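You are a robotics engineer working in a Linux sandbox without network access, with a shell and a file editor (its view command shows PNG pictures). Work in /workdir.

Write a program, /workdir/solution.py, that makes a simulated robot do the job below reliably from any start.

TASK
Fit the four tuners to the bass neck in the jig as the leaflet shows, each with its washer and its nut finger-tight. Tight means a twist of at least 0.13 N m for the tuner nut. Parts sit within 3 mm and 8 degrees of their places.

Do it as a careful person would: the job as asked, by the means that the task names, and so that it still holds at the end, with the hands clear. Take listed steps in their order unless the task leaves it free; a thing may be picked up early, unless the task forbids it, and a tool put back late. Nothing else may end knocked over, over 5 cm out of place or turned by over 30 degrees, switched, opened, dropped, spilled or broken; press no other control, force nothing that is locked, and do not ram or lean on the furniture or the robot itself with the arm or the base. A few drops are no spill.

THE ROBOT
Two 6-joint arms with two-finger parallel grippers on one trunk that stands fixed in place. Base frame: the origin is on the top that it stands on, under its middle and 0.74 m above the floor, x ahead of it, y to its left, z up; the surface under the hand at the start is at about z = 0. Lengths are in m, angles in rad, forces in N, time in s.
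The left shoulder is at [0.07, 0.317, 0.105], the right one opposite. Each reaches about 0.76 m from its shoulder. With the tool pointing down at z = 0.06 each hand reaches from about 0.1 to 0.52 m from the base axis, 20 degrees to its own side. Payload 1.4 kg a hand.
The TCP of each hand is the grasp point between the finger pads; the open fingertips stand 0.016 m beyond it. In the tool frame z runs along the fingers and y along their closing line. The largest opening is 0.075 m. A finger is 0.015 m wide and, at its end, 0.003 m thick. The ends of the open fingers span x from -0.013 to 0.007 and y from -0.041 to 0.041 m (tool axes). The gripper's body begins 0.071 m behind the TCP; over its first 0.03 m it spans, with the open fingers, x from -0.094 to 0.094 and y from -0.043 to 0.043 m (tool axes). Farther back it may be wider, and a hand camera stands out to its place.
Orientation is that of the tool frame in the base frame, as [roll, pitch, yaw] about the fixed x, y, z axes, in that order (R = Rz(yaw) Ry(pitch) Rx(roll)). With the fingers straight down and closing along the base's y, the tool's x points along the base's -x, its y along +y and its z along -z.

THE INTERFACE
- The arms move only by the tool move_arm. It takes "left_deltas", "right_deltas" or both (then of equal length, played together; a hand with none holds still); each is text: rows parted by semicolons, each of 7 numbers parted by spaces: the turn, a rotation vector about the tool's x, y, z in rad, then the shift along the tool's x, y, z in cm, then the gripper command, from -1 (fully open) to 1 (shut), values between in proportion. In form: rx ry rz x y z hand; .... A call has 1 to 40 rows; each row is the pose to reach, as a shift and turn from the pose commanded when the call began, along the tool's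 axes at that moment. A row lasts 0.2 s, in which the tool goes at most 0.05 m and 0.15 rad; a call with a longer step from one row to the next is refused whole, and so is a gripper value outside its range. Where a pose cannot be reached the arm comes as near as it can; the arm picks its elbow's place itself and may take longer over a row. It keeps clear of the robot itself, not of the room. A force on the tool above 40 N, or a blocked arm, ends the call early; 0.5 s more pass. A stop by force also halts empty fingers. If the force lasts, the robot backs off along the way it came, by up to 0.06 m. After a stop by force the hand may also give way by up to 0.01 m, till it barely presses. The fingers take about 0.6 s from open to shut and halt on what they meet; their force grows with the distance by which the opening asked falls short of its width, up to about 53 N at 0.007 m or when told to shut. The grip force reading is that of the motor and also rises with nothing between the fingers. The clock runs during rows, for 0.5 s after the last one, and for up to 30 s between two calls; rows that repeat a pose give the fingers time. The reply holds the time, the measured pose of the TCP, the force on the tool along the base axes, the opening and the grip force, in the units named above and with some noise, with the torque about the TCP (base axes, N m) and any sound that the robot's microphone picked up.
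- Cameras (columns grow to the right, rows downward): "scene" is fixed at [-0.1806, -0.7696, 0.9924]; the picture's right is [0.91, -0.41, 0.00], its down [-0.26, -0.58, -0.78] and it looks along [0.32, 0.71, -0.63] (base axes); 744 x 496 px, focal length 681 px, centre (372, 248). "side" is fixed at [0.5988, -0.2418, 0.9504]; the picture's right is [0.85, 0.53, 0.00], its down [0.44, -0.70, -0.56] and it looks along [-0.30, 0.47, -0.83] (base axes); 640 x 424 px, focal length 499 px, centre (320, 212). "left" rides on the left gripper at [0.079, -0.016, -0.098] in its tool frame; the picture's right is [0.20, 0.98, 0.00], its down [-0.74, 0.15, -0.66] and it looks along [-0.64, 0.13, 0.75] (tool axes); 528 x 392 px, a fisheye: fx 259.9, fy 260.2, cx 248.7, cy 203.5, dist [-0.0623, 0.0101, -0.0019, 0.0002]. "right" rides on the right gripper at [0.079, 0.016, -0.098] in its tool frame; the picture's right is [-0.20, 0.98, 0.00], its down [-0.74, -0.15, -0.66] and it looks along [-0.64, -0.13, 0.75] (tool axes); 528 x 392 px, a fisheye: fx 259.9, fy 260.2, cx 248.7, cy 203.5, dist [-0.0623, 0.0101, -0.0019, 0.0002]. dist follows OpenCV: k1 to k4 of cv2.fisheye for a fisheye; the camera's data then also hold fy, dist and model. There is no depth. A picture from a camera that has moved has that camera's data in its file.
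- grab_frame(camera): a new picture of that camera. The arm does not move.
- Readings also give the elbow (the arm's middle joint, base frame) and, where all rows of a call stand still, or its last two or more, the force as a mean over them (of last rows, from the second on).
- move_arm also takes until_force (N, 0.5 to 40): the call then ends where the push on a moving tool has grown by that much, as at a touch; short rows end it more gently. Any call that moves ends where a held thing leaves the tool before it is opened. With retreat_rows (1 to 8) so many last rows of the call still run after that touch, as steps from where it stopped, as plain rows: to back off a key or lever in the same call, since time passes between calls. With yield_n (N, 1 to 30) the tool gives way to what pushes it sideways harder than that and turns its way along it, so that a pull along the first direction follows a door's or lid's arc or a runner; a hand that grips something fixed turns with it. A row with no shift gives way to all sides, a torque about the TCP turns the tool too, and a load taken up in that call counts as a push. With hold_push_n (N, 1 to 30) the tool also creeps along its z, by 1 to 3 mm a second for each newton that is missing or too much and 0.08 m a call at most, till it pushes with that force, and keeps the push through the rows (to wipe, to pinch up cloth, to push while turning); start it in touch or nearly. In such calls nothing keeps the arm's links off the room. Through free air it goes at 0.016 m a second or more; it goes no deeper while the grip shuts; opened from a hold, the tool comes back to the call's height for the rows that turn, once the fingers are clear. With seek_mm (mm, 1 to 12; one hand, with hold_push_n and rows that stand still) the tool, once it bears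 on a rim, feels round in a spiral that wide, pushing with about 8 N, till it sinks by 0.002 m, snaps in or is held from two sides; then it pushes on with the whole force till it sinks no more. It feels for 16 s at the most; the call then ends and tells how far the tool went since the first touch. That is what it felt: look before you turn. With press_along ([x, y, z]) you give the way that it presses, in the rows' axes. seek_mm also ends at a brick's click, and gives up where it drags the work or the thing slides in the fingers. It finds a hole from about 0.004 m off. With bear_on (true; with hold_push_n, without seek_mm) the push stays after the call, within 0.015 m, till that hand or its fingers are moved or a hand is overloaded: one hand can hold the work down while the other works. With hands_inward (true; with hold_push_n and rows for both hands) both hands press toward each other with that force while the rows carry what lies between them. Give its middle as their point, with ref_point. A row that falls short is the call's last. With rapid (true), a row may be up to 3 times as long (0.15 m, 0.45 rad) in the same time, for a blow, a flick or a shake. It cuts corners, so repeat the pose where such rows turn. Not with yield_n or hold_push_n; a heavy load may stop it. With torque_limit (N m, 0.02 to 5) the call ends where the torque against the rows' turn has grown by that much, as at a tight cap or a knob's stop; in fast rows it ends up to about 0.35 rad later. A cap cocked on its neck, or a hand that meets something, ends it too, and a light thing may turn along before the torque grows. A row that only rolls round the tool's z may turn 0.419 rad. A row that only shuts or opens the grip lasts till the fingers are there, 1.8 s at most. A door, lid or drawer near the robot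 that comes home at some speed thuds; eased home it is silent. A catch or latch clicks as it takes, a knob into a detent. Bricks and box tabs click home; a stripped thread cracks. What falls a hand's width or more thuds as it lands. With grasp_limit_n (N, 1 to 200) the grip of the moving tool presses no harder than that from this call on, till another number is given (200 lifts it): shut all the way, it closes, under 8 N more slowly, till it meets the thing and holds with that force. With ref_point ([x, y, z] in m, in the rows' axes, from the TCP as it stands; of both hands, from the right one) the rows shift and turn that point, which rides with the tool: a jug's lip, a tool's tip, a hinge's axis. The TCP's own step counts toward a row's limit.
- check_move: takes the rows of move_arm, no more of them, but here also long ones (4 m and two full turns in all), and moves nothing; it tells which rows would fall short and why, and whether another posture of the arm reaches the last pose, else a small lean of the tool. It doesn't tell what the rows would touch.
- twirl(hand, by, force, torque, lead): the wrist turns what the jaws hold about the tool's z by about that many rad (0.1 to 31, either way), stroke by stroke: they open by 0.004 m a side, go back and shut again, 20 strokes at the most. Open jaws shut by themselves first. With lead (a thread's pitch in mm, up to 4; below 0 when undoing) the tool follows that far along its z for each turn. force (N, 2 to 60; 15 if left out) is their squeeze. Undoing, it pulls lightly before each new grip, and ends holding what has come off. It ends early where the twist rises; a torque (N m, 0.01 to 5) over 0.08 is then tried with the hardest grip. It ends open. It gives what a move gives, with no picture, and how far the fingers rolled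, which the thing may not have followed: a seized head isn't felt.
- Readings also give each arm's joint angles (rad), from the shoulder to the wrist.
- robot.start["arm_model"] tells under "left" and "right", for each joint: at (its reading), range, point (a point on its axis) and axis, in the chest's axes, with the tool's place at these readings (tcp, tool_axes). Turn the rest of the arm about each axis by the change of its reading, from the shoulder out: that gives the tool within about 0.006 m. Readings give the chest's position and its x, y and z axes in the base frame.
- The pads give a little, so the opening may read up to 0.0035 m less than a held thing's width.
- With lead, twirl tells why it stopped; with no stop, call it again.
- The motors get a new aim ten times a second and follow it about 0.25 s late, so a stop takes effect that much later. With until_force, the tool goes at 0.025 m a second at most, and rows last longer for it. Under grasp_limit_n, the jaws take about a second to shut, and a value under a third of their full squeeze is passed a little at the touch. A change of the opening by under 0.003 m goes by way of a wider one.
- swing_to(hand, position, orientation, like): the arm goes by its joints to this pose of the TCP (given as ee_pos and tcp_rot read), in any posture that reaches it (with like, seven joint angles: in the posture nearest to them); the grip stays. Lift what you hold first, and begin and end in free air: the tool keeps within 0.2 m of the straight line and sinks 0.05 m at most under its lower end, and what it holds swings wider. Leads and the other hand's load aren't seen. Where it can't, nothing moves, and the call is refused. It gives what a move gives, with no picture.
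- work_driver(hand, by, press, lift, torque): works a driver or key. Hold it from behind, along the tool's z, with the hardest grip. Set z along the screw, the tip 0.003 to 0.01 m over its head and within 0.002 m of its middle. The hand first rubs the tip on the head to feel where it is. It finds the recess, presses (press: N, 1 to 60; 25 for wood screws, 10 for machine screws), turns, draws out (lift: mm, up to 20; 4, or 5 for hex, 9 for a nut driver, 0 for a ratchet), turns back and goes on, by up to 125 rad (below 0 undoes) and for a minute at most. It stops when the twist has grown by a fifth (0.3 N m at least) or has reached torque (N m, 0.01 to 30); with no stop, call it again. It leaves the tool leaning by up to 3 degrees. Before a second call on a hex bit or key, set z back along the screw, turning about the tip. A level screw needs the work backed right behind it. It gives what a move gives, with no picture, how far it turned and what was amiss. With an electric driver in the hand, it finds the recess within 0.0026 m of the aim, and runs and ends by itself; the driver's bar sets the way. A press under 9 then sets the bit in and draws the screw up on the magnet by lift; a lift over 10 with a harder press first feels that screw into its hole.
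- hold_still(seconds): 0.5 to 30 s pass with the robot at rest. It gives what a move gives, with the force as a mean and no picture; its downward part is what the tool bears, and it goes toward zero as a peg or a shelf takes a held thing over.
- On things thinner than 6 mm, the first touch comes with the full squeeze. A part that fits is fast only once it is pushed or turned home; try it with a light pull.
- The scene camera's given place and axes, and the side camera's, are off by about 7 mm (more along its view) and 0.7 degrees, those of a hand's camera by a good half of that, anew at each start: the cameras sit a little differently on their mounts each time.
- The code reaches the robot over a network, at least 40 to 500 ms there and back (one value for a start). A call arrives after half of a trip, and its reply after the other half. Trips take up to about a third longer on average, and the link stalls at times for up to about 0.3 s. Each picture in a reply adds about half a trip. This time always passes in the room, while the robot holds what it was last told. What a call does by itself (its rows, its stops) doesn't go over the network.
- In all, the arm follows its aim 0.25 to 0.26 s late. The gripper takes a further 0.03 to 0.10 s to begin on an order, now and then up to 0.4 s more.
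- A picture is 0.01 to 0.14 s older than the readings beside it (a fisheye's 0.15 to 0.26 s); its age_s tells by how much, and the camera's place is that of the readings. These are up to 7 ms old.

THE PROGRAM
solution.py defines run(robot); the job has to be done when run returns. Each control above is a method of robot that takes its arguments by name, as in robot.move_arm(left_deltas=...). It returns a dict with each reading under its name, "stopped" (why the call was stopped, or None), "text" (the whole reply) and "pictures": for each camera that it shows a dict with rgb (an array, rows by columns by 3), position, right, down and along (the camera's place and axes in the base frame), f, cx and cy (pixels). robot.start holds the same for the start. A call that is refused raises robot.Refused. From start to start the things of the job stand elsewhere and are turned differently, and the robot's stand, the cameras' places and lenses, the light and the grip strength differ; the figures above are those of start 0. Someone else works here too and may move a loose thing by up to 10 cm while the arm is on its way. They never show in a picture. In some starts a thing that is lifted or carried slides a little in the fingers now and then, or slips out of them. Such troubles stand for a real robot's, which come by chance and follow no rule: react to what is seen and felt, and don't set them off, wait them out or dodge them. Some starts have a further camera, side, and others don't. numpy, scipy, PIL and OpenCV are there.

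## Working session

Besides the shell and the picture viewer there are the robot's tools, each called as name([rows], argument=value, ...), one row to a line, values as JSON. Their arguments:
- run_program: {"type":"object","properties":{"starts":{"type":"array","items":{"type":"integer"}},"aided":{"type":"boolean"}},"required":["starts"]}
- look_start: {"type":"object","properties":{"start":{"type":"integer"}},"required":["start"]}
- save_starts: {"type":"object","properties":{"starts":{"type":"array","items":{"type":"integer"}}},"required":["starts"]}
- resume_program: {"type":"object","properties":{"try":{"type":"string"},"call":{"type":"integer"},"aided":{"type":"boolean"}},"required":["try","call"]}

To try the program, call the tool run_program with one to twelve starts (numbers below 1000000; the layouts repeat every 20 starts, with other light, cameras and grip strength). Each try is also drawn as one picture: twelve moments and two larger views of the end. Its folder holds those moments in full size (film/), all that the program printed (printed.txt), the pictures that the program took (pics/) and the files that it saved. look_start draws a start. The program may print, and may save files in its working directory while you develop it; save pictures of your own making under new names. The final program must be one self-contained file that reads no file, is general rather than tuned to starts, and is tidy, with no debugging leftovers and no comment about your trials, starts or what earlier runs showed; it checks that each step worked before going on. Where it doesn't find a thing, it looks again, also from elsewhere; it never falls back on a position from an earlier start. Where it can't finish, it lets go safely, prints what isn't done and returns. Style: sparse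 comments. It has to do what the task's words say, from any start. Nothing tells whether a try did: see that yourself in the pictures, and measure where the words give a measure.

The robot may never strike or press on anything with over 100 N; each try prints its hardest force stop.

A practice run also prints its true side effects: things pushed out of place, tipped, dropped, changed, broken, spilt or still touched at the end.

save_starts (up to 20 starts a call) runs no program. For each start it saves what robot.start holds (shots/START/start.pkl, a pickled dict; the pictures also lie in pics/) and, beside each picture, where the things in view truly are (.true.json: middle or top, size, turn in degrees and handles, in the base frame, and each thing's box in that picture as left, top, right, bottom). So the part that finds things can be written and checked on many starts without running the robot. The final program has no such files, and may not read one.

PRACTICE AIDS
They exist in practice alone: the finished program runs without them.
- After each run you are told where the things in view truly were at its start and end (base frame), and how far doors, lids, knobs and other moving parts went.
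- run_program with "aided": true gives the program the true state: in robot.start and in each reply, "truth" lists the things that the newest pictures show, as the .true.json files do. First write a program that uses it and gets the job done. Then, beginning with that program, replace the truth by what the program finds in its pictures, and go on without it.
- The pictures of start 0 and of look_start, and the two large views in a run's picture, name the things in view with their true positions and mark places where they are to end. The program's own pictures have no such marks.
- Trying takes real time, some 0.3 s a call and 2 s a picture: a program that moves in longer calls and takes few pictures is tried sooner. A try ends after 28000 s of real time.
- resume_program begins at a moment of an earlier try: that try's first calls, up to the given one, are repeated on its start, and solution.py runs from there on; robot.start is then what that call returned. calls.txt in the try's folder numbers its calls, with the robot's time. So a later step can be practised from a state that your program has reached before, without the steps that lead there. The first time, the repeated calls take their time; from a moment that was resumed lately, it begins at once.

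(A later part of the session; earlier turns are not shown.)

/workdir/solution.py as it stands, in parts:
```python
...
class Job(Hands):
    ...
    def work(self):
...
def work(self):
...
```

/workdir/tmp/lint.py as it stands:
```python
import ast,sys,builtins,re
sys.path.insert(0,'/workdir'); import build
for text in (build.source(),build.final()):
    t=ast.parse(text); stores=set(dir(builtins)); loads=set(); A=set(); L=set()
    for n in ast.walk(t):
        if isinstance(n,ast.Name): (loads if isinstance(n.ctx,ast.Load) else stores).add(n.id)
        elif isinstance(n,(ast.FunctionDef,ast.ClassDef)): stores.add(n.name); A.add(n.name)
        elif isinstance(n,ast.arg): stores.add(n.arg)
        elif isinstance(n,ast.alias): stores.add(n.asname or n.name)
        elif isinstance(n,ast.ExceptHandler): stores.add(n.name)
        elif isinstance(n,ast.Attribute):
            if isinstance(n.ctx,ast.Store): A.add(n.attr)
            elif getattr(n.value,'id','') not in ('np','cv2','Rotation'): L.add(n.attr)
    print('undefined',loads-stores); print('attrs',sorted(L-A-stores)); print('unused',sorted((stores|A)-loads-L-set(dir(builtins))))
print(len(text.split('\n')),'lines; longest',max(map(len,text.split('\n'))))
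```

resume_program(try="026_start7", call=212)

```text
start 7: the program ran to its end; ended at 759 s after 100 calls; force stops 0; side effects: none; picture: runs/030_start7/film.png
truly, at the start (base frame, m): bass neck middle [0.466, -0.03, 0.016], turned -89.0 degrees; bass tuner middle [0.407, 0.374, 0.027], turned 24.0 degrees; tuner washer middle [0.338, 0.075, 0.016], turned 90.0 degrees; bass tuner middle [0.352, 0.239, 0.027], turned -99.0 degrees; tuner washer middle [0.338, 0.035, 0.016], turned 90.0 degrees; bass tuner middle [0.355, 0.171, 0.027], turned -76.0 degrees; tuner washer middle [0.338, -0.005, 0.016], turned 90.0 degrees; bass tuner middle [0.311, 0.351, 0.027], turned 159.0 degrees; tuner washer middle [0.338, -0.045, 0.016], turned 90.0 degrees; tuner nut middle [0.25, 0.149, 0.014], turned -68.0 degrees; tuner nut middle [0.237, 0.192, 0.014], turned 78.0 degrees; tuner nut middle [0.371, -0.11, 0.004], turned 42.0 degrees; tuner nut middle [0.29, -0.048, 0.004], turned 113.0 degrees; scrap tray middle [0.392, -0.395, 0.016], turned -90.0 degrees; blown tube middle [0.247, -0.405, 0.052], turned -90.0 degrees; tube rest middle [0.247, -0.405, 0.01], turned -90.0 degrees
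truly, at the end (base frame, m): bass neck middle [0.466, -0.03, 0.016], turned -89.0 degrees; bass tuner middle [0.301, -0.138, 0.039], turned -90.0 degrees; tuner washer middle [0.338, 0.075, 0.016], turned 90.0 degrees; bass tuner middle [0.301, -0.196, 0.039], turned -90.0 degrees; tuner washer middle [0.338, 0.035, 0.016], turned 90.0 degrees; bass tuner middle [0.212, -0.206, 0.039], turned 90.0 degrees; tuner washer middle [0.338, -0.005, 0.016], turned 90.0 degrees; bass tuner middle [0.213, -0.148, 0.039], turned 90.0 degrees; tuner washer middle [0.338, -0.045, 0.016], turned 90.0 degrees; tuner nut middle [0.179, 0.109, 0.004], turned -87.0 degrees; tuner nut middle [0.117, 0.115, 0.004], turned 13.0 degrees; tuner nut middle [0.371, -0.11, 0.004], turned 42.0 degrees; tuner nut middle [0.178, -0.05, 0.004], turned 176.0 degrees; peg board middle [0.357, 0.015, 0.01], turned -90.0 degrees; blown tube middle [0.247, -0.405, 0.052], turned -90.0 degrees; tube rest middle [0.247, -0.405, 0.01], turned -90.0 degrees
```

resume_program(try="025_start66", call=199)

```text
start 66: the program ran to its end; ended at 639 s after 45 calls; force stops 0; side effects: none; picture: runs/031_start66/film.png
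truly, at the start (base frame, m): bass neck middle [0.466, -0.013, 0.016], turned -91.0 degrees; bass tuner middle [0.4, 0.358, 0.027], turned 87.0 degrees; tuner washer middle [0.342, 0.008, 0.016], turned 90.0 degrees; bass tuner middle [0.349, 0.296, 0.027], turned 83.0 degrees; tuner washer middle [0.342, -0.032, 0.016], turned 90.0 degrees; bass tuner middle [0.354, 0.215, 0.027], turned -112.0 degrees; tuner washer middle [0.342, -0.072, 0.016], turned 90.0 degrees; bass tuner middle [0.349, 0.128, 0.027], turned -96.0 degrees; tuner washer middle [0.342, -0.112, 0.016], turned 90.0 degrees; tuner nut middle [0.285, -0.081, 0.009], turned 94.0 degrees; tuner nut middle [0.246, -0.084, 0.014], turned -7.0 degrees; tuner nut middle [0.254, 0.128, 0.014], turned 138.0 degrees; tuner nut middle [0.194, -0.064, 0.004], turned 41.0 degrees; scrap tray middle [0.392, -0.395, 0.016], turned -90.0 degrees; blown tube middle [0.247, -0.405, 0.052], turned -90.0 degrees; tube rest middle [0.247, -0.405, 0.01], turned -90.0 degrees
truly, at the end (base frame, m): bass neck middle [0.466, -0.013, 0.016], turned -91.0 degrees; bass tuner middle [0.212, -0.207, 0.039], turned 90.0 degrees; tuner washer middle [0.342, 0.008, 0.016], turned 90.0 degrees; bass tuner middle [0.301, -0.196, 0.039], turned -90.0 degrees; tuner washer middle [0.342, -0.032, 0.016], turned 90.0 degrees; bass tuner middle [0.213, -0.148, 0.039], turned 88.0 degrees; tuner washer middle [0.342, -0.072, 0.016], turned 90.0 degrees; bass tuner middle [0.301, -0.138, 0.039], turned -90.0 degrees; tuner washer middle [0.342, -0.112, 0.016], turned 90.0 degrees; tuner nut middle [0.135, -0.064, 0.004], turned 170.0 degrees; tuner nut middle [0.177, -0.003, 0.004], turned -30.0 degrees; tuner nut middle [0.176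, 0.095, 0.004], turned 91.0 degrees; tuner nut middle [0.194, -0.064, 0.004], turned 41.0 degrees; peg board middle [0.361, -0.052, 0.01], turned -90.0 degrees; blown tube middle [0.247, -0.405, 0.052], turned -90.0 degrees; tube rest middle [0.247, -0.405, 0.01], turned -90.0 degrees
```

```bash
cd /workdir; for r in 030_start7 031_start66; do echo == $r; grep -v "look\|settle\|carry" runs/$r/log.txt | cut -c1-130 | head -36; done; grep " tuner [0-3]" runs/03[01]*/log.txt
```

```text
== 030_start7
[0 526] shift TunerByKey left 1.13 [352.3 174.1  14.2] 10
[2 531]  confirm tuner 0.91 [ 0.5 -1.   0.   0.   0.   0. ]
[3 534]  down [0.7 2.1 0.4] [-0.5 -0.6  0.9]
[4 535]  grip tuner 4.7 [0.4 1.5 0.2] [-0.4  0.1  0.5]
[6 537]  hold 0.98 [-0.1 -1.1  0.2 -0.  -0.   0. ] 4.7
[6 537]  to [163.1 116.2  14.2]
[8 544]  hold 0.82 [-1.5 -1.4  0.3 -0.  -0.5 -2.8] 4.7
[9 547]  put [ 2.3 -0.4  2.4] [ 0.9 -0.2 -0.3]
[13 556] MARK tidy
[13 556] seek [186.4 129.    9.6]
[20 573] MARK seek
[20 573] parts W[330 -35  16] W[332   5  16] W[335  45  16] W[338  85  16] N[ 358 -102    3] N[255 165  13] N[245 209  13] N[281 -
[20 573] shift FallenTuner left 2.42 [164.7 115.1  14.2] 35
[22 577]  confirm tuner 0.78 [-0.5 -1.5  0.  -0.   0.   0.7]
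[23 580]  down [-0.1  0.6  4.4] [1.  0.7 6.9]
[25 586]  grip tuner 12.4 [-0.2 -0.1  4.3] [0.6 0.  1.9]
[27 587]  hold 0.64 [-0.3 -1.4 -0.2  0.4 -0.  -0.6] 12.4
[27 587]  to [140.9  82.6   4.3]
[29 594]  hold 0.62 [-1.5 -1.4  1.5 -1.   0.  -1. ] 12.4
[30 597]  put [-0.3 -0.1  0.5] [ 0.3 -0.2  1.1]
[33 601] MARK tidy
[33 601] seek [137.8  73.9  29.7]
[40 616] MARK seek
[40 616] parts W[330 -35  16] W[332   5  16] W[335  45  16] W[338  85  16] N[ 358 -102    3] N[255 165  13] N[245 209  13] N[281 -
[40 616] fetch tuner right 0.11 [143.1  84.1   0. ] 0
[43 626]  confirm tuner 0.9 [-0.1  0.8 -0.  -0.  -0.   0.2]
[44 629]  down [-1.4  1.9  3. ] [1.2 1.5 1.8]
[46 634]  grip tuner 12.7 [-0.7  0.9  1.1] [-0.3  0.4  0.4]
[48 636]  hold 0.98 [ 0.3 -0.1  0.   0.3  0.1  0.5] 12.7
[50 641]  hold 0.96 [ 0.3 -0.1 -0.1 -0.1 -0.   0.3] 12.7
[56 659]  home 1 -1 [-0.1  0.1 -0.3  0.3  0.1 -0. ] [ 0.8  1.  -0.2]
[59 664] MARK seat_tuner
[59 664] shift Nut right 0.61 [281.2 -34.9   0. ] 0
[61 671]  confirm nut 0.83 [-0.2  0.3  0.  -0.  -0.   1.3]
[62 674]  down [0.6 0.9 2.2] [-0.1  0.2  0.4]
[64 679]  grip nut 20.3 [ 0.2 -0.3  1.5] [-0.3 -0.4  0.1]
== 031_start66
[0 518] rake Nut right 6.15 [284.1 -75.1   3.5] [ 9.8 10.   0. ] [4, 4, 4, 4, 4, 4]
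[6 543]  raked [-1.9 -1.9  3.1] [0.6 1.3 2.3]
[8 546] MARK tidy
[8 546] seek [284.1 -75.1   3.5]
[16 566] MARK seek
[16 566] parts W[ 337 -108   16] W[337 -67  16] W[337 -27  16] W[337  13  16] N[249 133  13] N[171   1   4] N[188 -60   3] N[292 -
[16 566] shift Nut right 0.09 [291.8 -67.9  -0. ] 0
[18 575]  confirm nut 0.92 [-0.2  0.3  0.  -0.  -0.   2.9]
[19 578]  down [ 0.3 -0.2  1.1] [0.1 0.4 0.3]
[20 580]  grip nut 18.1 [ 0.2 -0.2  0.7] [0.9 0.2 2.1]
[22 582]  hold 0.57 [ 0.2 -0.1 -0.   0.1 -0.5 -0.2] 17.7
[22 582]  to [130. -60.   0.]
[24 590]  put [0.3 1.1 1.2] [-0.3  0.   0.8]
[27 594] MARK tidy
[27 594] shift Nut left 0.34 [248.9 132.8  10. ] 0
[30 608]  confirm nut 0.96 [-0.2 -0.5  0.  -0.  -0.  -0.9]
[31 611]  down [1.  0.8 0.8] [-0.3  0.4  1.4]
[32 612]  grip nut 17.9 [0.9 0.9 0.5] [-0.4  0.8  1.9]
[34 614]  hold 0.61 [-0.3 -0.4 -0.   0.1  0.2  0.4] 17.9
[34 614]  to [170. 100.   0.]
[36 620]  put [ 1.1 -0.3  0.8] [0.9 0.3 0.9]
[39 625] MARK tidy
[44 635]  tuner 2 0.93 [-0.3 -0.  -0.   0.   0.   0.8]
[44 635]  tuner 0 0.96 [-0.7  0.1 -0.   0.   0.  -0.4]
[44 635]  tuner 3 0.95 [-0.2  0.3  0.  -0.  -0.  -1.7]
[44 635]  tuner 1 0.81 [ 0.1  0.2 -0.  -0.   0.   0.7]
[45 639] MARK check_tuners
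[45 639] STOPPED EARLY
[45 639] END
runs/030_start7/log.txt:[2 531]  confirm tuner 0.91 [ 0.5 -1.   0.   0.   0.   0. ]
runs/030_start7/log.txt:[22 577]  confirm tuner 0.78 [-0.5 -1.5  0.  -0.   0.   0.7]
runs/030_start7/log.txt:[25 586]  grip tuner 12.4 [-0.2 -0.1  4.3] [0.6 0.  1.9]
runs/030_start7/log.txt:[43 626]  confirm tuner 0.9 [-0.1  0.8 -0.  -0.  -0.   0.2]
runs/030_start7/log.txt:[46 634]  grip tuner 12.7 [-0.7  0.9  1.1] [-0.3  0.4  0.4]
runs/030_start7/log.txt:[99 754]  tuner 2 0.95 [-0.5 -0.  -0.   0.   0.  -0.1]
runs/030_start7/log.txt:[99 754]  tuner 3 1.0 [-1.  -0.7 -0.   0.   0.   0.2]
runs/030_start7/log.txt:[99 754]  tuner 0 0.94 [-0.8 -0.3 -0.   0.   0.   0.1]
runs/030_start7/log.txt:[99 754]  tuner 1 0.8 [ 0.1 -0.2 -0.  -0.   0.   0.6]
runs/031_start66/log.txt:[44 635]  tuner 2 0.93 [-0.3 -0.  -0.   0.   0.   0.8]
runs/031_start66/log.txt:[44 635]  tuner 0 0.96 [-0.7  0.1 -0.   0.   0.  -0.4]
runs/031_start66/log.txt:[44 635]  tuner 3 0.95 [-0.2  0.3  0.  -0.  -0.  -1.7]
runs/031_start66/log.txt:[44 635]  tuner 1 0.81 [ 0.1  0.2 -0.  -0.   0.   0.7]
```

```bash
cd /workdir; export OMP_NUM_THREADS=1 OPENBLAS_NUM_THREADS=1; python build.py final; python tmp/lint.py; wc solution.py; python build.py dev; cp -r src tmp/src_032
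```

```text
undefined set()
attrs ['Refused', 'add', 'append', 'argmax', 'as_euler', 'as_matrix', 'as_rotvec', 'astype', 'default_rng', 'get', 'grab_frame', 'items', 'join', 'multivariate_normal', 'pop', 'ravel', 'remove', 'reshape', 'solve', 'sort', 'split', 'tolist', 'transpose', 'values']
unused ['_', 'brown', 'rose', 'run', 'words']
undefined set()
attrs ['Refused', 'add', 'append', 'argmax', 'as_euler', 'as_matrix', 'as_rotvec', 'astype', 'default_rng', 'get', 'grab_frame', 'items', 'join', 'multivariate_normal', 'pop', 'ravel', 'remove', 'reshape', 'solve', 'sort', 'tolist', 'transpose', 'values']
unused ['_', 'brown', 'rose', 'run']
2071 lines; longest 129
  2070  12714 102342 solution.py
```

run_program(starts=[73,74,75,76,77,80,81,85,86,87,90,99])

```text
start 73: the program ran to its end; ended at 1181 s after 458 calls; force stops 0; side effects: none; picture: runs/032_start73/film.png
truly, at the start (base frame, m): bass neck middle [0.475, -0.005, 0.016], turned -89.0 degrees; bass tuner middle [0.365, 0.299, 0.027], turned -90.0 degrees; tuner washer middle [0.345, 0.076, 0.016], turned 88.0 degrees; bass tuner middle [0.322, 0.38, 0.027], turned 27.0 degrees; tuner washer middle [0.344, 0.036, 0.016], turned 88.0 degrees; bass tuner middle [0.505, 0.351, 0.027], turned 55.0 degrees; tuner washer middle [0.343, -0.004, 0.016], turned 88.0 degrees; bass tuner middle [0.357, 0.225, 0.027], turned -43.0 degrees; tuner washer middle [0.341, -0.044, 0.016], turned 88.0 degrees; tuner nut middle [0.24, 0.113, 0.014], turned -5.0 degrees; tuner nut middle [0.185, 0.23, 0.004], turned -107.0 degrees; tuner nut middle [0.27, 0.035, 0.014], turned 100.0 degrees; tuner nut middle [0.284, 0.144, 0.009], turned 27.0 degrees; scrap tray middle [0.392, -0.395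, 0.016], turned -90.0 degrees; blown tube middle [0.247, -0.405, 0.052], turned -90.0 degrees; tube rest middle [0.247, -0.405, 0.01], turned -90.0 degrees
truly, at the end (base frame, m): bass neck middle [0.257, 0.016, 0.04], turned -90.0 degrees; bass tuner middle [0.213, -0.206, 0.039], turned 88.0 degrees; tuner washer middle [0.233, -0.154, 0.039], turned -25.0 degrees; bass tuner middle [0.301, -0.138, 0.039], turned -90.0 degrees; tuner washer middle [0.281, -0.132, 0.039], turned 27.0 degrees; bass tuner middle [0.213, -0.149, 0.039], turned 90.0 degrees; tuner washer middle [0.233, -0.212, 0.039], turned 71.0 degrees; bass tuner middle [0.301, -0.197, 0.039], turned -92.0 degrees; tuner washer middle [0.28, -0.19, 0.039], turned 72.0 degrees; tuner nut middle [0.233, -0.212, 0.043], turned -86.0 degrees; tuner nut middle [0.185, 0.23, 0.004], turned -107.0 degrees; tuner nut middle [0.281, -0.19, 0.043], turned 53.0 degrees; tuner nut middle [0.356, 0.125, 0.004], turned 23.0 degrees; blown tube middle [0.247, -0.405, 0.052], turned -90.0 degrees; scrap tray middle [0.392, -0.395, 0.016], turned -90.0 degrees; tube rest middle [0.247, -0.405, 0.01], turned -90.0 degrees

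start 74: the program ran to its end; ended at 1685 s after 600 calls; force stops 0; side effects: none; picture: runs/032_start74/film.png
truly, at the start (base frame, m): bass neck middle [0.481, 0.012, 0.016], turned -90.0 degrees; bass tuner middle [0.38, 0.288, 0.027], turned -71.0 degrees; tuner washer middle [0.355, 0.069, 0.016], turned 89.0 degrees; bass tuner middle [0.263, 0.382, 0.027], turned -21.0 degrees; tuner washer middle [0.354, 0.029, 0.016], turned 89.0 degrees; bass tuner middle [0.373, -0.122, 0.027], turned 175.0 degrees; tuner washer middle [0.353, -0.011, 0.016], turned 89.0 degrees; bass tuner middle [0.346, 0.133, 0.027], turned -83.0 degrees; tuner washer middle [0.352, -0.051, 0.016], turned 89.0 degrees; tuner nut middle [0.39, 0.192, 0.004], turned 55.0 degrees; tuner nut middle [0.259, 0.013, 0.014], turned -122.0 degrees; tuner nut middle [0.196, 0.073, 0.004], turned 58.0 degrees; tuner nut middle [0.294, -0.054, 0.004], turned 142.0 degrees; scrap tray middle [0.392, -0.395, 0.016], turned -90.0 degrees; blown tube middle [0.247, -0.405, 0.052], turned -90.0 degrees; tube rest middle [0.247, -0.405, 0.01], turned -90.0 degrees
truly, at the end (base frame, m): bass neck middle [0.257, 0.016, 0.04], turned -90.0 degrees; bass tuner middle [0.301, -0.139, 0.039], turned -92.0 degrees; tuner washer middle [0.233, -0.154, 0.039], turned 167.0 degrees; bass tuner middle [0.301, -0.197, 0.039], turned -91.0 degrees; tuner washer middle [0.281, -0.132, 0.039], turned 122.0 degrees; bass tuner middle [0.213, -0.148, 0.039], turned 89.0 degrees; tuner washer middle [0.232, -0.212, 0.039], turned 79.0 degrees; bass tuner middle [0.213, -0.206, 0.039], turned 89.0 degrees; tuner washer middle [0.281, -0.19, 0.039], turned 79.0 degrees; tuner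 nut middle [0.233, -0.154, 0.043], turned -25.0 degrees; tuner nut middle [0.233, -0.212, 0.043], turned -169.0 degrees; tuner nut middle [0.281, -0.132, 0.043], turned -91.0 degrees; tuner nut middle [0.281, -0.19, 0.043], turned 79.0 degrees; blown tube middle [0.247, -0.405, 0.052], turned -90.0 degrees; scrap tray middle [0.392, -0.395, 0.016], turned -90.0 degrees; tube rest middle [0.247, -0.405, 0.01], turned -90.0 degrees

start 75: the program ran to its end; ended at 1627 s after 586 calls; force stops 0; side effects: none; picture: runs/032_start75/film.png
truly, at the start (base frame, m): bass neck middle [0.474, -0.014, 0.016], turned -91.0 degrees; bass tuner middle [0.359, 0.351, 0.027], turned -46.0 degrees; tuner washer middle [0.338, 0.075, 0.016], turned 90.0 degrees; bass tuner middle [0.36, 0.269, 0.027], turned -113.0 degrees; tuner washer middle [0.338, 0.035, 0.016], turned 90.0 degrees; bass tuner middle [0.356, 0.195, 0.027], turned -96.0 degrees; tuner washer middle [0.338, -0.005, 0.016], turned 90.0 degrees; bass tuner middle [0.371, 0.132, 0.027], turned -93.0 degrees; tuner washer middle [0.338, -0.045, 0.016], turned 90.0 degrees; tuner nut middle [0.239, 0.338, 0.004], turned 162.0 degrees; tuner nut middle [0.349, -0.152, 0.004], turned -62.0 degrees; tuner nut middle [0.275, 0.181, 0.014], turned 37.0 degrees; tuner nut middle [0.337, -0.103, 0.004], turned 86.0 degrees; scrap tray middle [0.392, -0.395, 0.016], turned -90.0 degrees; blown tube middle [0.247, -0.405, 0.052], turned -90.0 degrees; tube rest middle [0.247, -0.405, 0.01], turned -90.0 degrees
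truly, at the end (base frame, m): bass neck middle [0.258, 0.016, 0.04], turned -90.0 degrees; bass tuner middle [0.301, -0.197, 0.039], turned -91.0 degrees; tuner washer middle [0.233, -0.154, 0.039], turned -174.0 degrees; bass tuner middle [0.301, -0.138, 0.039], turned -92.0 degrees; tuner washer middle [0.281, -0.132, 0.039], turned 149.0 degrees; bass tuner middle [0.213, -0.147, 0.039], turned 88.0 degrees; tuner washer middle [0.233, -0.212, 0.039], turned 32.0 degrees; bass tuner middle [0.213, -0.206, 0.039], turned 88.0 degrees; tuner washer middle [0.281, -0.19, 0.039], turned 76.0 degrees; tuner nut middle [0.233, -0.154, 0.043], turned 46.0 degrees; tuner nut middle [0.233, -0.212, 0.043], turned -37.0 degrees; tuner nut middle [0.281, -0.132, 0.043], turned -23.0 degrees; tuner nut middle [0.281, -0.19, 0.043], turned 33.0 degrees; blown tube middle [0.247, -0.405, 0.052], turned -90.0 degrees; scrap tray middle [0.392, -0.395, 0.016], turned -90.0 degrees; tube rest middle [0.247, -0.405, 0.01], turned -90.0 degrees

start 76: the program ran to its end; ended at 1730 s after 609 calls; force stops 0; side effects: none; picture: runs/032_start76/film.png
truly, at the start (base frame, m): bass neck middle [0.473, -0.016, 0.016], turned -89.0 degrees; bass tuner middle [0.376, 0.358, 0.027], turned -88.0 degrees; tuner washer middle [0.338, 0.075, 0.016], turned 90.0 degrees; bass tuner middle [0.352, 0.273, 0.027], turned -88.0 degrees; tuner washer middle [0.338, 0.035, 0.016], turned 90.0 degrees; bass tuner middle [0.305, 0.148, 0.027], turned -156.0 degrees; tuner washer middle [0.338, -0.005, 0.016], turned 90.0 degrees; bass tuner middle [0.535, 0.319, 0.027], turned 25.0 degrees; tuner washer middle [0.338, -0.045, 0.016], turned 90.0 degrees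; tuner nut middle [0.296, -0.034, 0.004], turned 172.0 degrees; tuner nut middle [0.272, 0.387, 0.004], turned 148.0 degrees; tuner nut middle [0.344, -0.093, 0.004], turned -166.0 degrees; tuner nut middle [0.216, -0.015, 0.004], turned 96.0 degrees; scrap tray middle [0.392, -0.395, 0.016], turned -90.0 degrees; blown tube middle [0.247, -0.405, 0.052], turned -90.0 degrees; tube rest middle [0.247, -0.405, 0.01], turned -90.0 degrees
truly, at the end (base frame, m): bass neck middle [0.257, 0.015, 0.04], turned -90.0 degrees; bass tuner middle [0.301, -0.139, 0.039], turned -92.0 degrees; tuner washer middle [0.233, -0.154, 0.039], turned -180.0 degrees; bass tuner middle [0.213, -0.148, 0.039], turned 88.0 degrees; tuner washer middle [0.281, -0.132, 0.039], turned 149.0 degrees; bass tuner middle [0.213, -0.206, 0.039], turned 88.0 degrees; tuner washer middle [0.233, -0.212, 0.039], turned 121.0 degrees; bass tuner middle [0.301, -0.196, 0.039], turned -92.0 degrees; tuner washer middle [0.281, -0.19, 0.039], turned 77.0 degrees; tuner nut middle [0.233, -0.212, 0.043], turned 157.0 degrees; tuner nut middle [0.233, -0.154, 0.043], turned 34.0 degrees; tuner nut middle [0.281, -0.19, 0.043], turned 154.0 degrees; tuner nut middle [0.281, -0.132, 0.043], turned 18.0 degrees; blown tube middle [0.247, -0.405, 0.052], turned -90.0 degrees; tube rest middle [0.247, -0.405, 0.01], turned -90.0 degrees; scrap tray middle [0.392, -0.395, 0.016], turned -90.0 degrees

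start 77: the program ran to its end; ended at 1658 s after 572 calls; force stops 0; side effects: none; picture: runs/032_start77/film.png
truly, at the start (base frame, m): bass neck middle [0.467, 0.016, 0.016], turned -90.0 degrees; bass tuner middle [0.518, 0.341, 0.027], turned -77.0 degrees; tuner washer middle [0.338, 0.075, 0.016], turned 90.0 degrees; bass tuner middle [0.21, 0.346, 0.027], turned 39.0 degrees; tuner washer middle [0.338, 0.035, 0.016], turned 90.0 degrees; bass tuner middle [0.32, 0.207, 0.027], turned -61.0 degrees; tuner washer middle [0.338, -0.005, 0.016], turned 90.0 degrees; bass tuner middle [0.363, 0.136, 0.027], turned -89.0 degrees; tuner washer middle [0.338, -0.045, 0.016], turned 90.0 degrees; tuner nut middle [0.253, 0.193, 0.014], turned 78.0 degrees; tuner nut middle [0.395, -0.138, 0.004], turned -77.0 degrees; tuner nut middle [0.208, -0.078, 0.004], turned -61.0 degrees; tuner nut middle [0.394, -0.064, 0.009], turned -108.0 degrees; scrap tray middle [0.392, -0.395, 0.016], turned -90.0 degrees; blown tube middle [0.247, -0.405, 0.052], turned -90.0 degrees; tube rest middle [0.247, -0.405, 0.01], turned -90.0 degrees
truly, at the end (base frame, m): bass neck middle [0.257, 0.015, 0.04], turned -90.0 degrees; bass tuner middle [0.213, -0.148, 0.039], turned 88.0 degrees; tuner washer middle [0.233, -0.154, 0.039], turned 149.0 degrees; bass tuner middle [0.301, -0.139, 0.039], turned -91.0 degrees; tuner washer middle [0.281, -0.132, 0.039], turned 79.0 degrees; bass tuner middle [0.301, -0.196, 0.039], turned -91.0 degrees; tuner washer middle [0.233, -0.212, 0.039], turned 59.0 degrees; bass tuner middle [0.213, -0.206, 0.039], turned 88.0 degrees; tuner washer middle [0.28, -0.19, 0.039], turned 77.0 degrees; tuner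 nut middle [0.233, -0.154, 0.043], turned -72.0 degrees; tuner nut middle [0.281, -0.19, 0.043], turned -78.0 degrees; tuner nut middle [0.233, -0.212, 0.043], turned 153.0 degrees; tuner nut middle [0.281, -0.132, 0.043], turned -128.0 degrees; blown tube middle [0.247, -0.405, 0.052], turned -90.0 degrees; scrap tray middle [0.392, -0.395, 0.016], turned -90.0 degrees; tube rest middle [0.247, -0.405, 0.01], turned -90.0 degrees

start 80: the program ran to its end; ended at 1564 s after 552 calls; force stops 0; side effects: none; picture: runs/032_start80/film.png
truly, at the start (base frame, m): bass neck middle [0.471, 0.268, 0.016], turned -91.0 degrees; bass tuner middle [0.435, 0.572, 0.027], turned -88.0 degrees; tuner washer middle [0.337, 0.273, 0.016], turned 92.0 degrees; bass tuner middle [0.161, 0.475, 0.027], turned -73.0 degrees; tuner washer middle [0.339, 0.233, 0.016], turned 92.0 degrees; bass tuner middle [0.346, 0.419, 0.027], turned -96.0 degrees; tuner washer middle [0.34, 0.193, 0.016], turned 92.0 degrees; bass tuner middle [0.37, 0.346, 0.027], turned -95.0 degrees; tuner washer middle [0.341, 0.154, 0.016], turned 92.0 degrees; tuner nut middle [0.336, 0.541, 0.004], turned 142.0 degrees; tuner nut middle [0.338, 0.053, 0.004], turned 32.0 degrees; tuner nut middle [0.244, 0.331, 0.014], turned 160.0 degrees; tuner nut middle [0.284, 0.179, 0.009], turned -145.0 degrees; thumb nut middle [0.297, -0.304, 0.067], turned -90.0 degrees; scrap tray middle [0.392, -0.195, 0.016], turned -90.0 degrees; tube cage middle [0.297, -0.43, 0.123], turned -90.0 degrees
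truly, at the end (base frame, m): bass neck middle [0.257, 0.216, 0.04], turned -90.0 degrees; bass tuner middle [0.213, 0.053, 0.039], turned 88.0 degrees; tuner washer middle [0.234, 0.046, 0.039], turned 33.0 degrees; bass tuner middle [0.213, -0.006, 0.039], turned 88.0 degrees; tuner washer middle [0.282, 0.068, 0.039], turned 57.0 degrees; bass tuner middle [0.301, 0.061, 0.039], turned -92.0 degrees; tuner washer middle [0.233, -0.012, 0.039], turned 49.0 degrees; bass tuner middle [0.301, 0.004, 0.039], turned -91.0 degrees; tuner washer middle [0.282, 0.01, 0.039], turned 100.0 degrees; tuner nut middle [0.233, 0.046, 0.043], turned 63.0 degrees; tuner nut middle [0.281, 0.01, 0.043], turned 50.0 degrees; tuner nut middle [0.281, 0.068, 0.043], turned 74.0 degrees; tuner nut middle [0.233, -0.012, 0.043], turned 119.0 degrees; thumb nut middle [0.297, -0.304, 0.067], turned -90.0 degrees; tube cage middle [0.297, -0.43, 0.123], turned -90.0 degrees; blown tube middle [0.247, -0.205, 0.052], turned -90.0 degrees

start 81: the program ran to its end; ended at 1758 s after 592 calls; force stops 0; side effects: none; picture: runs/032_start81/film.png
truly, at the start (base frame, m): bass neck middle [0.483, 0.046, 0.016], turned -90.0 degrees; bass tuner middle [0.38, 0.342, 0.027], turned 8.0 degrees; tuner washer middle [0.335, 0.106, 0.016], turned 86.0 degrees; bass tuner middle [0.357, 0.253, 0.027], turned -95.0 degrees; tuner washer middle [0.333, 0.067, 0.016], turned 86.0 degrees; bass tuner middle [0.385, 0.169, 0.027], turned -89.0 degrees; tuner washer middle [0.33, 0.027, 0.016], turned 86.0 degrees; bass tuner middle [0.265, 0.308, 0.027], turned 105.0 degrees; tuner washer middle [0.328, -0.013, 0.016], turned 86.0 degrees; tuner nut middle [0.363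, -0.133, 0.004], turned 28.0 degrees; tuner nut middle [0.282, 0.094, 0.01], turned -1.0 degrees; tuner nut middle [0.276, 0.144, 0.014], turned 148.0 degrees; tuner nut middle [0.179, 0.039, 0.004], turned -105.0 degrees; scrap tray middle [0.392, -0.395, 0.016], turned -90.0 degrees; blown tube middle [0.247, -0.405, 0.052], turned -90.0 degrees; tube rest middle [0.247, -0.405, 0.01], turned -90.0 degrees
truly, at the end (base frame, m): bass neck middle [0.257, 0.016, 0.04], turned -90.0 degrees; bass tuner middle [0.301, -0.138, 0.039], turned -92.0 degrees; tuner washer middle [0.233, -0.154, 0.039], turned -21.0 degrees; bass tuner middle [0.213, -0.205, 0.039], turned 89.0 degrees; tuner washer middle [0.281, -0.132, 0.039], turned -30.0 degrees; bass tuner middle [0.213, -0.148, 0.039], turned 88.0 degrees; tuner washer middle [0.233, -0.212, 0.039], turned 31.0 degrees; bass tuner middle [0.301, -0.196, 0.039], turned -92.0 degrees; tuner washer middle [0.281, -0.19, 0.039], turned 64.0 degrees; tuner nut middle [0.281, -0.19, 0.043], turned -26.0 degrees; tuner nut middle [0.233, -0.154, 0.043], turned -31.0 degrees; tuner nut middle [0.281, -0.132, 0.043], turned 49.0 degrees; tuner nut middle [0.233, -0.212, 0.043], turned 149.0 degrees; blown tube middle [0.247, -0.405, 0.052], turned -90.0 degrees; scrap tray middle [0.392, -0.395, 0.016], turned -90.0 degrees; tube rest middle [0.247, -0.405, 0.01], turned -90.0 degrees

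start 85: the program ran to its end; ended at 1584 s after 566 calls; force stops 0; side effects: none; picture: runs/032_start85/film.png
truly, at the start (base frame, m): bass neck middle [0.478, 0.0, 0.016], turned -90.0 degrees; bass tuner middle [0.398, 0.365, 0.027], turned -123.0 degrees; tuner washer middle [0.334, 0.079, 0.016], turned 94.0 degrees; bass tuner middle [0.361, 0.244, 0.027], turned 90.0 degrees; tuner washer middle [0.337, 0.039, 0.016], turned 94.0 degrees; bass tuner middle [0.282, 0.32, 0.027], turned -136.0 degrees; tuner washer middle [0.34, -0.001, 0.016], turned 94.0 degrees; bass tuner middle [0.368, 0.142, 0.027], turned -89.0 degrees; tuner washer middle [0.343, -0.04, 0.016], turned 94.0 degrees; tuner nut middle [0.366, -0.113, 0.004], turned -74.0 degrees; tuner nut middle [0.295, 0.044, 0.004], turned 52.0 degrees; tuner nut middle [0.391, 0.048, 0.012], turned 161.0 degrees; tuner nut middle [0.309, 0.197, 0.004], turned 85.0 degrees; scrap tray middle [0.392, -0.395, 0.016], turned -90.0 degrees; blown tube middle [0.247, -0.405, 0.052], turned -90.0 degrees; tube rest middle [0.247, -0.405, 0.01], turned -90.0 degrees
truly, at the end (base frame, m): bass neck middle [0.257, 0.016, 0.04], turned -90.0 degrees; bass tuner middle [0.213, -0.148, 0.039], turned 89.0 degrees; tuner washer middle [0.233, -0.155, 0.039], turned 168.0 degrees; bass tuner middle [0.301, -0.197, 0.039], turned -92.0 degrees; tuner washer middle [0.281, -0.132, 0.039], turned 63.0 degrees; bass tuner middle [0.213, -0.206, 0.039], turned 88.0 degrees; tuner washer middle [0.233, -0.212, 0.039], turned 61.0 degrees; bass tuner middle [0.301, -0.138, 0.039], turned -92.0 degrees; tuner washer middle [0.281, -0.19, 0.039], turned 81.0 degrees; tuner nut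 middle [0.281, -0.19, 0.043], turned -85.0 degrees; tuner nut middle [0.233, -0.212, 0.043], turned 36.0 degrees; tuner nut middle [0.281, -0.132, 0.043], turned 154.0 degrees; tuner nut middle [0.233, -0.154, 0.043], turned -72.0 degrees; blown tube middle [0.247, -0.405, 0.052], turned -90.0 degrees; scrap tray middle [0.392, -0.395, 0.016], turned -90.0 degrees; tube rest middle [0.247, -0.405, 0.01], turned -90.0 degrees

start 86: the program ran to its end; ended at 2092 s after 730 calls; force stops 0; side effects: none; picture: runs/032_start86/film.png
truly, at the start (base frame, m): bass neck middle [0.466, -0.013, 0.016], turned -91.0 degrees; bass tuner middle [0.4, 0.358, 0.027], turned 87.0 degrees; tuner washer middle [0.342, 0.008, 0.016], turned 90.0 degrees; bass tuner middle [0.349, 0.296, 0.027], turned 83.0 degrees; tuner washer middle [0.342, -0.032, 0.016], turned 90.0 degrees; bass tuner middle [0.354, 0.215, 0.027], turned -112.0 degrees; tuner washer middle [0.342, -0.072, 0.016], turned 90.0 degrees; bass tuner middle [0.349, 0.128, 0.027], turned -96.0 degrees; tuner washer middle [0.342, -0.112, 0.016], turned 90.0 degrees; tuner nut middle [0.285, -0.081, 0.009], turned 94.0 degrees; tuner nut middle [0.246, -0.084, 0.014], turned -7.0 degrees; tuner nut middle [0.254, 0.128, 0.014], turned 138.0 degrees; tuner nut middle [0.194, -0.064, 0.004], turned 41.0 degrees; scrap tray middle [0.392, -0.395, 0.016], turned -90.0 degrees; blown tube middle [0.247, -0.405, 0.052], turned -90.0 degrees; tube rest middle [0.247, -0.405, 0.01], turned -90.0 degrees
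truly, at the end (base frame, m): bass neck middle [0.258, 0.016, 0.04], turned -90.0 degrees; bass tuner middle [0.213, -0.148, 0.039], turned 88.0 degrees; tuner washer middle [0.233, -0.154, 0.039], turned 77.0 degrees; bass tuner middle [0.301, -0.197, 0.039], turned -92.0 degrees; tuner washer middle [0.281, -0.132, 0.039], turned 76.0 degrees; bass tuner middle [0.213, -0.206, 0.039], turned 89.0 degrees; tuner washer middle [0.233, -0.212, 0.039], turned 78.0 degrees; bass tuner middle [0.301, -0.139, 0.039], turned -92.0 degrees; tuner washer middle [0.281, -0.19, 0.039], turned 77.0 degrees; tuner nut middle [0.233, -0.212, 0.043], turned 37.0 degrees; tuner nut middle [0.281, -0.132, 0.043], turned -86.0 degrees; tuner nut middle [0.233, -0.154, 0.043], turned 47.0 degrees; tuner nut middle [0.281, -0.19, 0.043], turned -85.0 degrees; blown tube middle [0.247, -0.405, 0.052], turned -90.0 degrees; scrap tray middle [0.392, -0.395, 0.016], turned -90.0 degrees; tube rest middle [0.247, -0.405, 0.01], turned -90.0 degrees

start 87: the program ran to its end; ended at 1590 s after 561 calls; force stops 0; side effects: none; picture: runs/032_start87/film.png
truly, at the start (base frame, m): bass neck middle [0.466, -0.03, 0.016], turned -89.0 degrees; bass tuner middle [0.407, 0.374, 0.027], turned 24.0 degrees; tuner washer middle [0.338, 0.075, 0.016], turned 90.0 degrees; bass tuner middle [0.352, 0.239, 0.027], turned -99.0 degrees; tuner washer middle [0.338, 0.035, 0.016], turned 90.0 degrees; bass tuner middle [0.355, 0.171, 0.027], turned -76.0 degrees; tuner washer middle [0.338, -0.005, 0.016], turned 90.0 degrees; bass tuner middle [0.311, 0.351, 0.027], turned 159.0 degrees; tuner washer middle [0.338, -0.045, 0.016], turned 90.0 degrees; tuner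 nut middle [0.25, 0.149, 0.014], turned -68.0 degrees; tuner nut middle [0.237, 0.192, 0.014], turned 78.0 degrees; tuner nut middle [0.371, -0.11, 0.004], turned 42.0 degrees; tuner nut middle [0.29, -0.048, 0.004], turned 113.0 degrees; scrap tray middle [0.392, -0.395, 0.016], turned -90.0 degrees; blown tube middle [0.247, -0.405, 0.052], turned -90.0 degrees; tube rest middle [0.247, -0.405, 0.01], turned -90.0 degrees
truly, at the end (base frame, m): bass neck middle [0.257, 0.016, 0.04], turned -90.0 degrees; bass tuner middle [0.301, -0.197, 0.039], turned -91.0 degrees; tuner washer middle [0.233, -0.155, 0.039], turned 11.0 degrees; bass tuner middle [0.213, -0.206, 0.039], turned 89.0 degrees; tuner washer middle [0.281, -0.132, 0.039], turned 83.0 degrees; bass tuner middle [0.301, -0.139, 0.039], turned -92.0 degrees; tuner washer middle [0.233, -0.212, 0.039], turned 68.0 degrees; bass tuner middle [0.213, -0.148, 0.039], turned 89.0 degrees; tuner washer middle [0.28, -0.19, 0.039], turned 73.0 degrees; tuner nut middle [0.233, -0.154, 0.043], turned -124.0 degrees; tuner nut middle [0.281, -0.132, 0.043], turned -72.0 degrees; tuner nut middle [0.281, -0.19, 0.043], turned 36.0 degrees; tuner nut middle [0.233, -0.212, 0.043], turned 94.0 degrees; blown tube middle [0.247, -0.405, 0.052], turned -90.0 degrees; scrap tray middle [0.392, -0.395, 0.016], turned -90.0 degrees; tube rest middle [0.247, -0.405, 0.01], turned -90.0 degrees

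start 90: the program ran to its end; ended at 1722 s after 619 calls; force stops 0; side effects: none; picture: runs/032_start90/film.png
truly, at the start (base frame, m): bass neck middle [0.421, 0.026, 0.016], turned -92.0 degrees; bass tuner middle [0.345, 0.431, 0.027], turned 99.0 degrees; tuner washer middle [0.288, 0.125, 0.016], turned 90.0 degrees; bass tuner middle [0.308, 0.329, 0.027], turned -89.0 degrees; tuner washer middle [0.288, 0.085, 0.016], turned 90.0 degrees; bass tuner middle [0.169, 0.358, 0.027], turned -79.0 degrees; tuner washer middle [0.288, 0.045, 0.016], turned 90.0 degrees; bass tuner middle [0.315, 0.187, 0.027], turned -90.0 degrees; tuner washer middle [0.288, 0.005, 0.016], turned 90.0 degrees; tuner nut middle [0.288, -0.06, 0.004], turned 91.0 degrees; tuner nut middle [0.242, 0.177, 0.004], turned -164.0 degrees; tuner nut middle [0.202, 0.248, 0.014], turned 19.0 degrees; tuner nut middle [0.205, -0.018, 0.014], turned 12.0 degrees; scrap tray middle [0.342, -0.345, 0.016], turned -90.0 degrees; blown tube middle [0.197, -0.355, 0.052], turned -90.0 degrees; thumb nut middle [0.247, -0.454, 0.067], turned -90.0 degrees
truly, at the end (base frame, m): bass neck middle [0.207, 0.066, 0.04], turned -90.0 degrees; bass tuner middle [0.251, -0.146, 0.039], turned -91.0 degrees; tuner washer middle [0.183, -0.104, 0.039], turned -33.0 degrees; bass tuner middle [0.163, -0.097, 0.039], turned 88.0 degrees; tuner washer middle [0.231, -0.082, 0.039], turned 166.0 degrees; bass tuner middle [0.251, -0.089, 0.039], turned -92.0 degrees; tuner washer middle [0.183, -0.163, 0.039], turned 132.0 degrees; bass tuner middle [0.163, -0.156, 0.039], turned 88.0 degrees; tuner washer middle [0.231, -0.14, 0.039], turned 72.0 degrees; tuner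 nut middle [0.183, -0.162, 0.043], turned 51.0 degrees; tuner nut middle [0.183, -0.104, 0.043], turned 68.0 degrees; tuner nut middle [0.231, -0.082, 0.043], turned -79.0 degrees; tuner nut middle [0.231, -0.14, 0.043], turned 45.0 degrees; scrap tray middle [0.342, -0.345, 0.016], turned -90.0 degrees; blown tube middle [0.197, -0.355, 0.052], turned -90.0 degrees; thumb nut middle [0.247, -0.454, 0.067], turned -90.0 degrees

start 99: the program ran to its end; ended at 1665 s after 611 calls; force stops 0; side effects: none; picture: runs/032_start99/film.png
truly, at the start (base frame, m): bass neck middle [0.47, -0.019, 0.016], turned -90.0 degrees; bass tuner middle [0.457, 0.298, 0.027], turned -82.0 degrees; tuner washer middle [0.338, 0.08, 0.016], turned 89.0 degrees; bass tuner middle [0.443, 0.384, 0.027], turned -65.0 degrees; tuner washer middle [0.337, 0.04, 0.016], turned 89.0 degrees; bass tuner middle [0.355, 0.242, 0.027], turned -73.0 degrees; tuner washer middle [0.337, 0.0, 0.016], turned 89.0 degrees; bass tuner middle [0.169, 0.332, 0.027], turned -125.0 degrees; tuner washer middle [0.336, -0.04, 0.016], turned 89.0 degrees; tuner nut middle [0.189, -0.007, 0.004], turned 77.0 degrees; tuner nut middle [0.317, 0.166, 0.004], turned -148.0 degrees; tuner nut middle [0.271, -0.068, 0.014], turned -66.0 degrees; tuner nut middle [0.401, 0.015, 0.008], turned -171.0 degrees; scrap tray middle [0.392, -0.395, 0.016], turned -90.0 degrees; blown tube middle [0.247, -0.405, 0.052], turned -90.0 degrees; tube rest middle [0.247, -0.405, 0.01], turned -90.0 degrees
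truly, at the end (base frame, m): bass neck middle [0.257, 0.015, 0.04], turned -90.0 degrees; bass tuner middle [0.213, -0.206, 0.039], turned 90.0 degrees; tuner washer middle [0.233, -0.155, 0.039], turned -164.0 degrees; bass tuner middle [0.301, -0.138, 0.039], turned -91.0 degrees; tuner washer middle [0.281, -0.132, 0.039], turned 142.0 degrees; bass tuner middle [0.301, -0.196, 0.039], turned -92.0 degrees; tuner washer middle [0.233, -0.213, 0.039], turned 62.0 degrees; bass tuner middle [0.213, -0.148, 0.039], turned 88.0 degrees; tuner washer middle [0.281, -0.19, 0.039], turned 78.0 degrees; tuner nut middle [0.233, -0.212, 0.043], turned -43.0 degrees; tuner nut middle [0.233, -0.154, 0.043], turned 89.0 degrees; tuner nut middle [0.281, -0.19, 0.043], turned -87.0 degrees; tuner nut middle [0.281, -0.132, 0.043], turned -142.0 degrees; blown tube middle [0.247, -0.405, 0.052], turned -90.0 degrees; scrap tray middle [0.392, -0.395, 0.016], turned -90.0 degrees; tube rest middle [0.247, -0.405, 0.01], turned -90.0 degrees
```

```bash
cd /workdir; tail -45 runs/032_start73/log.txt | cut -c1-170; for d in runs/032_*; do echo "$d: $(grep -h 'Trouble\|Not done\|Error' $d/log.txt | cut -c1-110 | tr '\n' '|')"; done
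```

```text
[457 1174] Trouble: a nut lies otherwise than it seemed to.
[457 1174] Trouble: a place is out of reach.
[457 1174] Trouble: a place is out of reach.
[457 1174] Trouble: a place is out of reach.
[457 1174] Trouble: a place is out of reach.
[457 1174] Trouble: a place is out of reach.
[457 1174] Trouble: a place is out of reach.
[457 1174] Trouble: a place is out of reach.
[457 1174] Trouble: a place is out of reach.
[457 1174] Trouble: a place is out of reach.
[457 1174] Trouble: a place is out of reach.
[457 1174] Trouble: a place is out of reach.
[457 1174] Trouble: a place is out of reach.
[457 1174] Trouble: a place is out of reach.
[457 1174] Trouble: a place is out of reach.
[457 1174] Trouble: a place is out of reach.
[457 1174] Trouble: a place is out of reach.
[457 1174] Trouble: a place is out of reach.
[457 1174] Trouble: a place is out of reach.
[457 1174] Trouble: a place is out of reach.
[457 1174] Trouble: a place is out of reach.
[457 1174] Trouble: a place is out of reach.
[457 1174] Trouble: a place is out of reach.
[457 1174] Trouble: a place is out of reach.
[457 1174] Trouble: a place is out of reach.
[457 1174] Trouble: a place is out of reach.
[457 1174] Trouble: a place is out of reach.
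[457 1174] Trouble: a place is out of reach.
[457 1174] Trouble: a place is out of reach.
[457 1174] Trouble: a place is out of reach.
[457 1174] Trouble: a place is out of reach.
[457 1174] Trouble: a place is out of reach.
[457 1174] Trouble: a place is out of reach.
[457 1174] Trouble: a place is out of reach.
[457 1174] Trouble: a place is out of reach.
[457 1174] Trouble: a place is out of reach.
[457 1174] Trouble: a place is out of reach.
[457 1174] Trouble: a place is out of reach.
[457 1174] Trouble: a place is out of reach.
[457 1174] Trouble: a place is out of reach.
[457 1174] Trouble: a place is out of reach.
[457 1174] Trouble: a place is out of reach.
[457 1174] Trouble: a place is out of reach.
[458 1180] Not done: 2 nuts to tighten.
[458 1180] END
runs/032_start73: [457 1174] Trouble: a nut lies otherwise than it seemed to.|[457 1174] Trouble: a place is out of reach.|[457 1174] Trouble: a place is out of reach.|[457 1174] Trouble: a place is out of reach.|[457 1174] Trouble: a place is out of reach.|[457 1174] Trouble: a place is out of reach.|[457 1174] Trouble: a place is out of reach.|[457 1174] Trouble: a place is out of reach.|[457 1174] Trouble: a place is out of reach.|[457 1174] Trouble: a place is out of reach.|[457 1174] Trouble: a place is out of reach.|[457 1174] Trouble: a place is out of reach.|[457 1174] Trouble: a place is out of reach.|[457 1174] Trouble: a place is out of reach.|[457 1174] Trouble: a place is out of reach.|[457 1174] Trouble: a place is out of reach.|[457 1174] Trouble: a place is out of reach.|[457 1174] Trouble: a place is out of reach.|[457 1174] Trouble: a place is out of reach.|[457 1174] Trouble: a place is out of reach.|[457 1174] Trouble: a place is out of reach.|[457 1174] Trouble: a place is out of reach.|[457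 1174] Trouble: a place is out of reach.|[457 1174] Trouble: a place is out of reach.|[457 1174] Trouble: a place is out of reach.|[457 1174] Trouble: a place is out of reach.|[457 1174] Trouble: a place is out of reach.|[457 1174] Trouble: a place is out of reach.|[457 1174] Trouble: a place is out of reach.|[457 1174] Trouble: a place is out of reach.|[457 1174] Trouble: a place is out of reach.|[457 1174] Trouble: a place is out of reach.|[457 1174] Trouble: a place is out of reach.|[457 1174] Trouble: a place is out of reach.|[457 1174] Trouble: a place is out of reach.|[457 1174] Trouble: a place is out of reach.|[457 1174] Trouble: a place is out of reach.|[457 1174] Trouble: a place is out of reach.|[457 1174] Trouble: a place is out of reach.|[457 1174] Trouble: a place is out of reach.|[457 1174] Trouble: a place is out of reach.|[457 1174] Trouble: a place is out of reach.|[457 1174] Trouble: a place is out of reach.|[458 1180] Not done: 2 nuts to tighten.|
runs/032_start74: [41 83] Trouble: the right arm stopped: stopped in row 11 (right hand): the held thing left the tool; the comm|
runs/032_start75: 
runs/032_start76: [196 456] Trouble: the neck is no longer where it was.|
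runs/032_start77: 
runs/032_start80: [62 134] Trouble: a tuner is no longer where it was.|
runs/032_start81: [61 143] Trouble: the left arm stopped: stopped in row 8 (left hand): the held thing left the tool; the comman|
runs/032_start85: 
runs/032_start86: [118 289] Trouble: the left arm stopped: stopped in row 13 (left hand): the held thing left the tool; the comm|[272 677] Trouble: the fingers missed a nut.|[315 796] Trouble: a nut is no longer where it was.|
runs/032_start87: 
runs/032_start90: 
runs/032_start99: 
```

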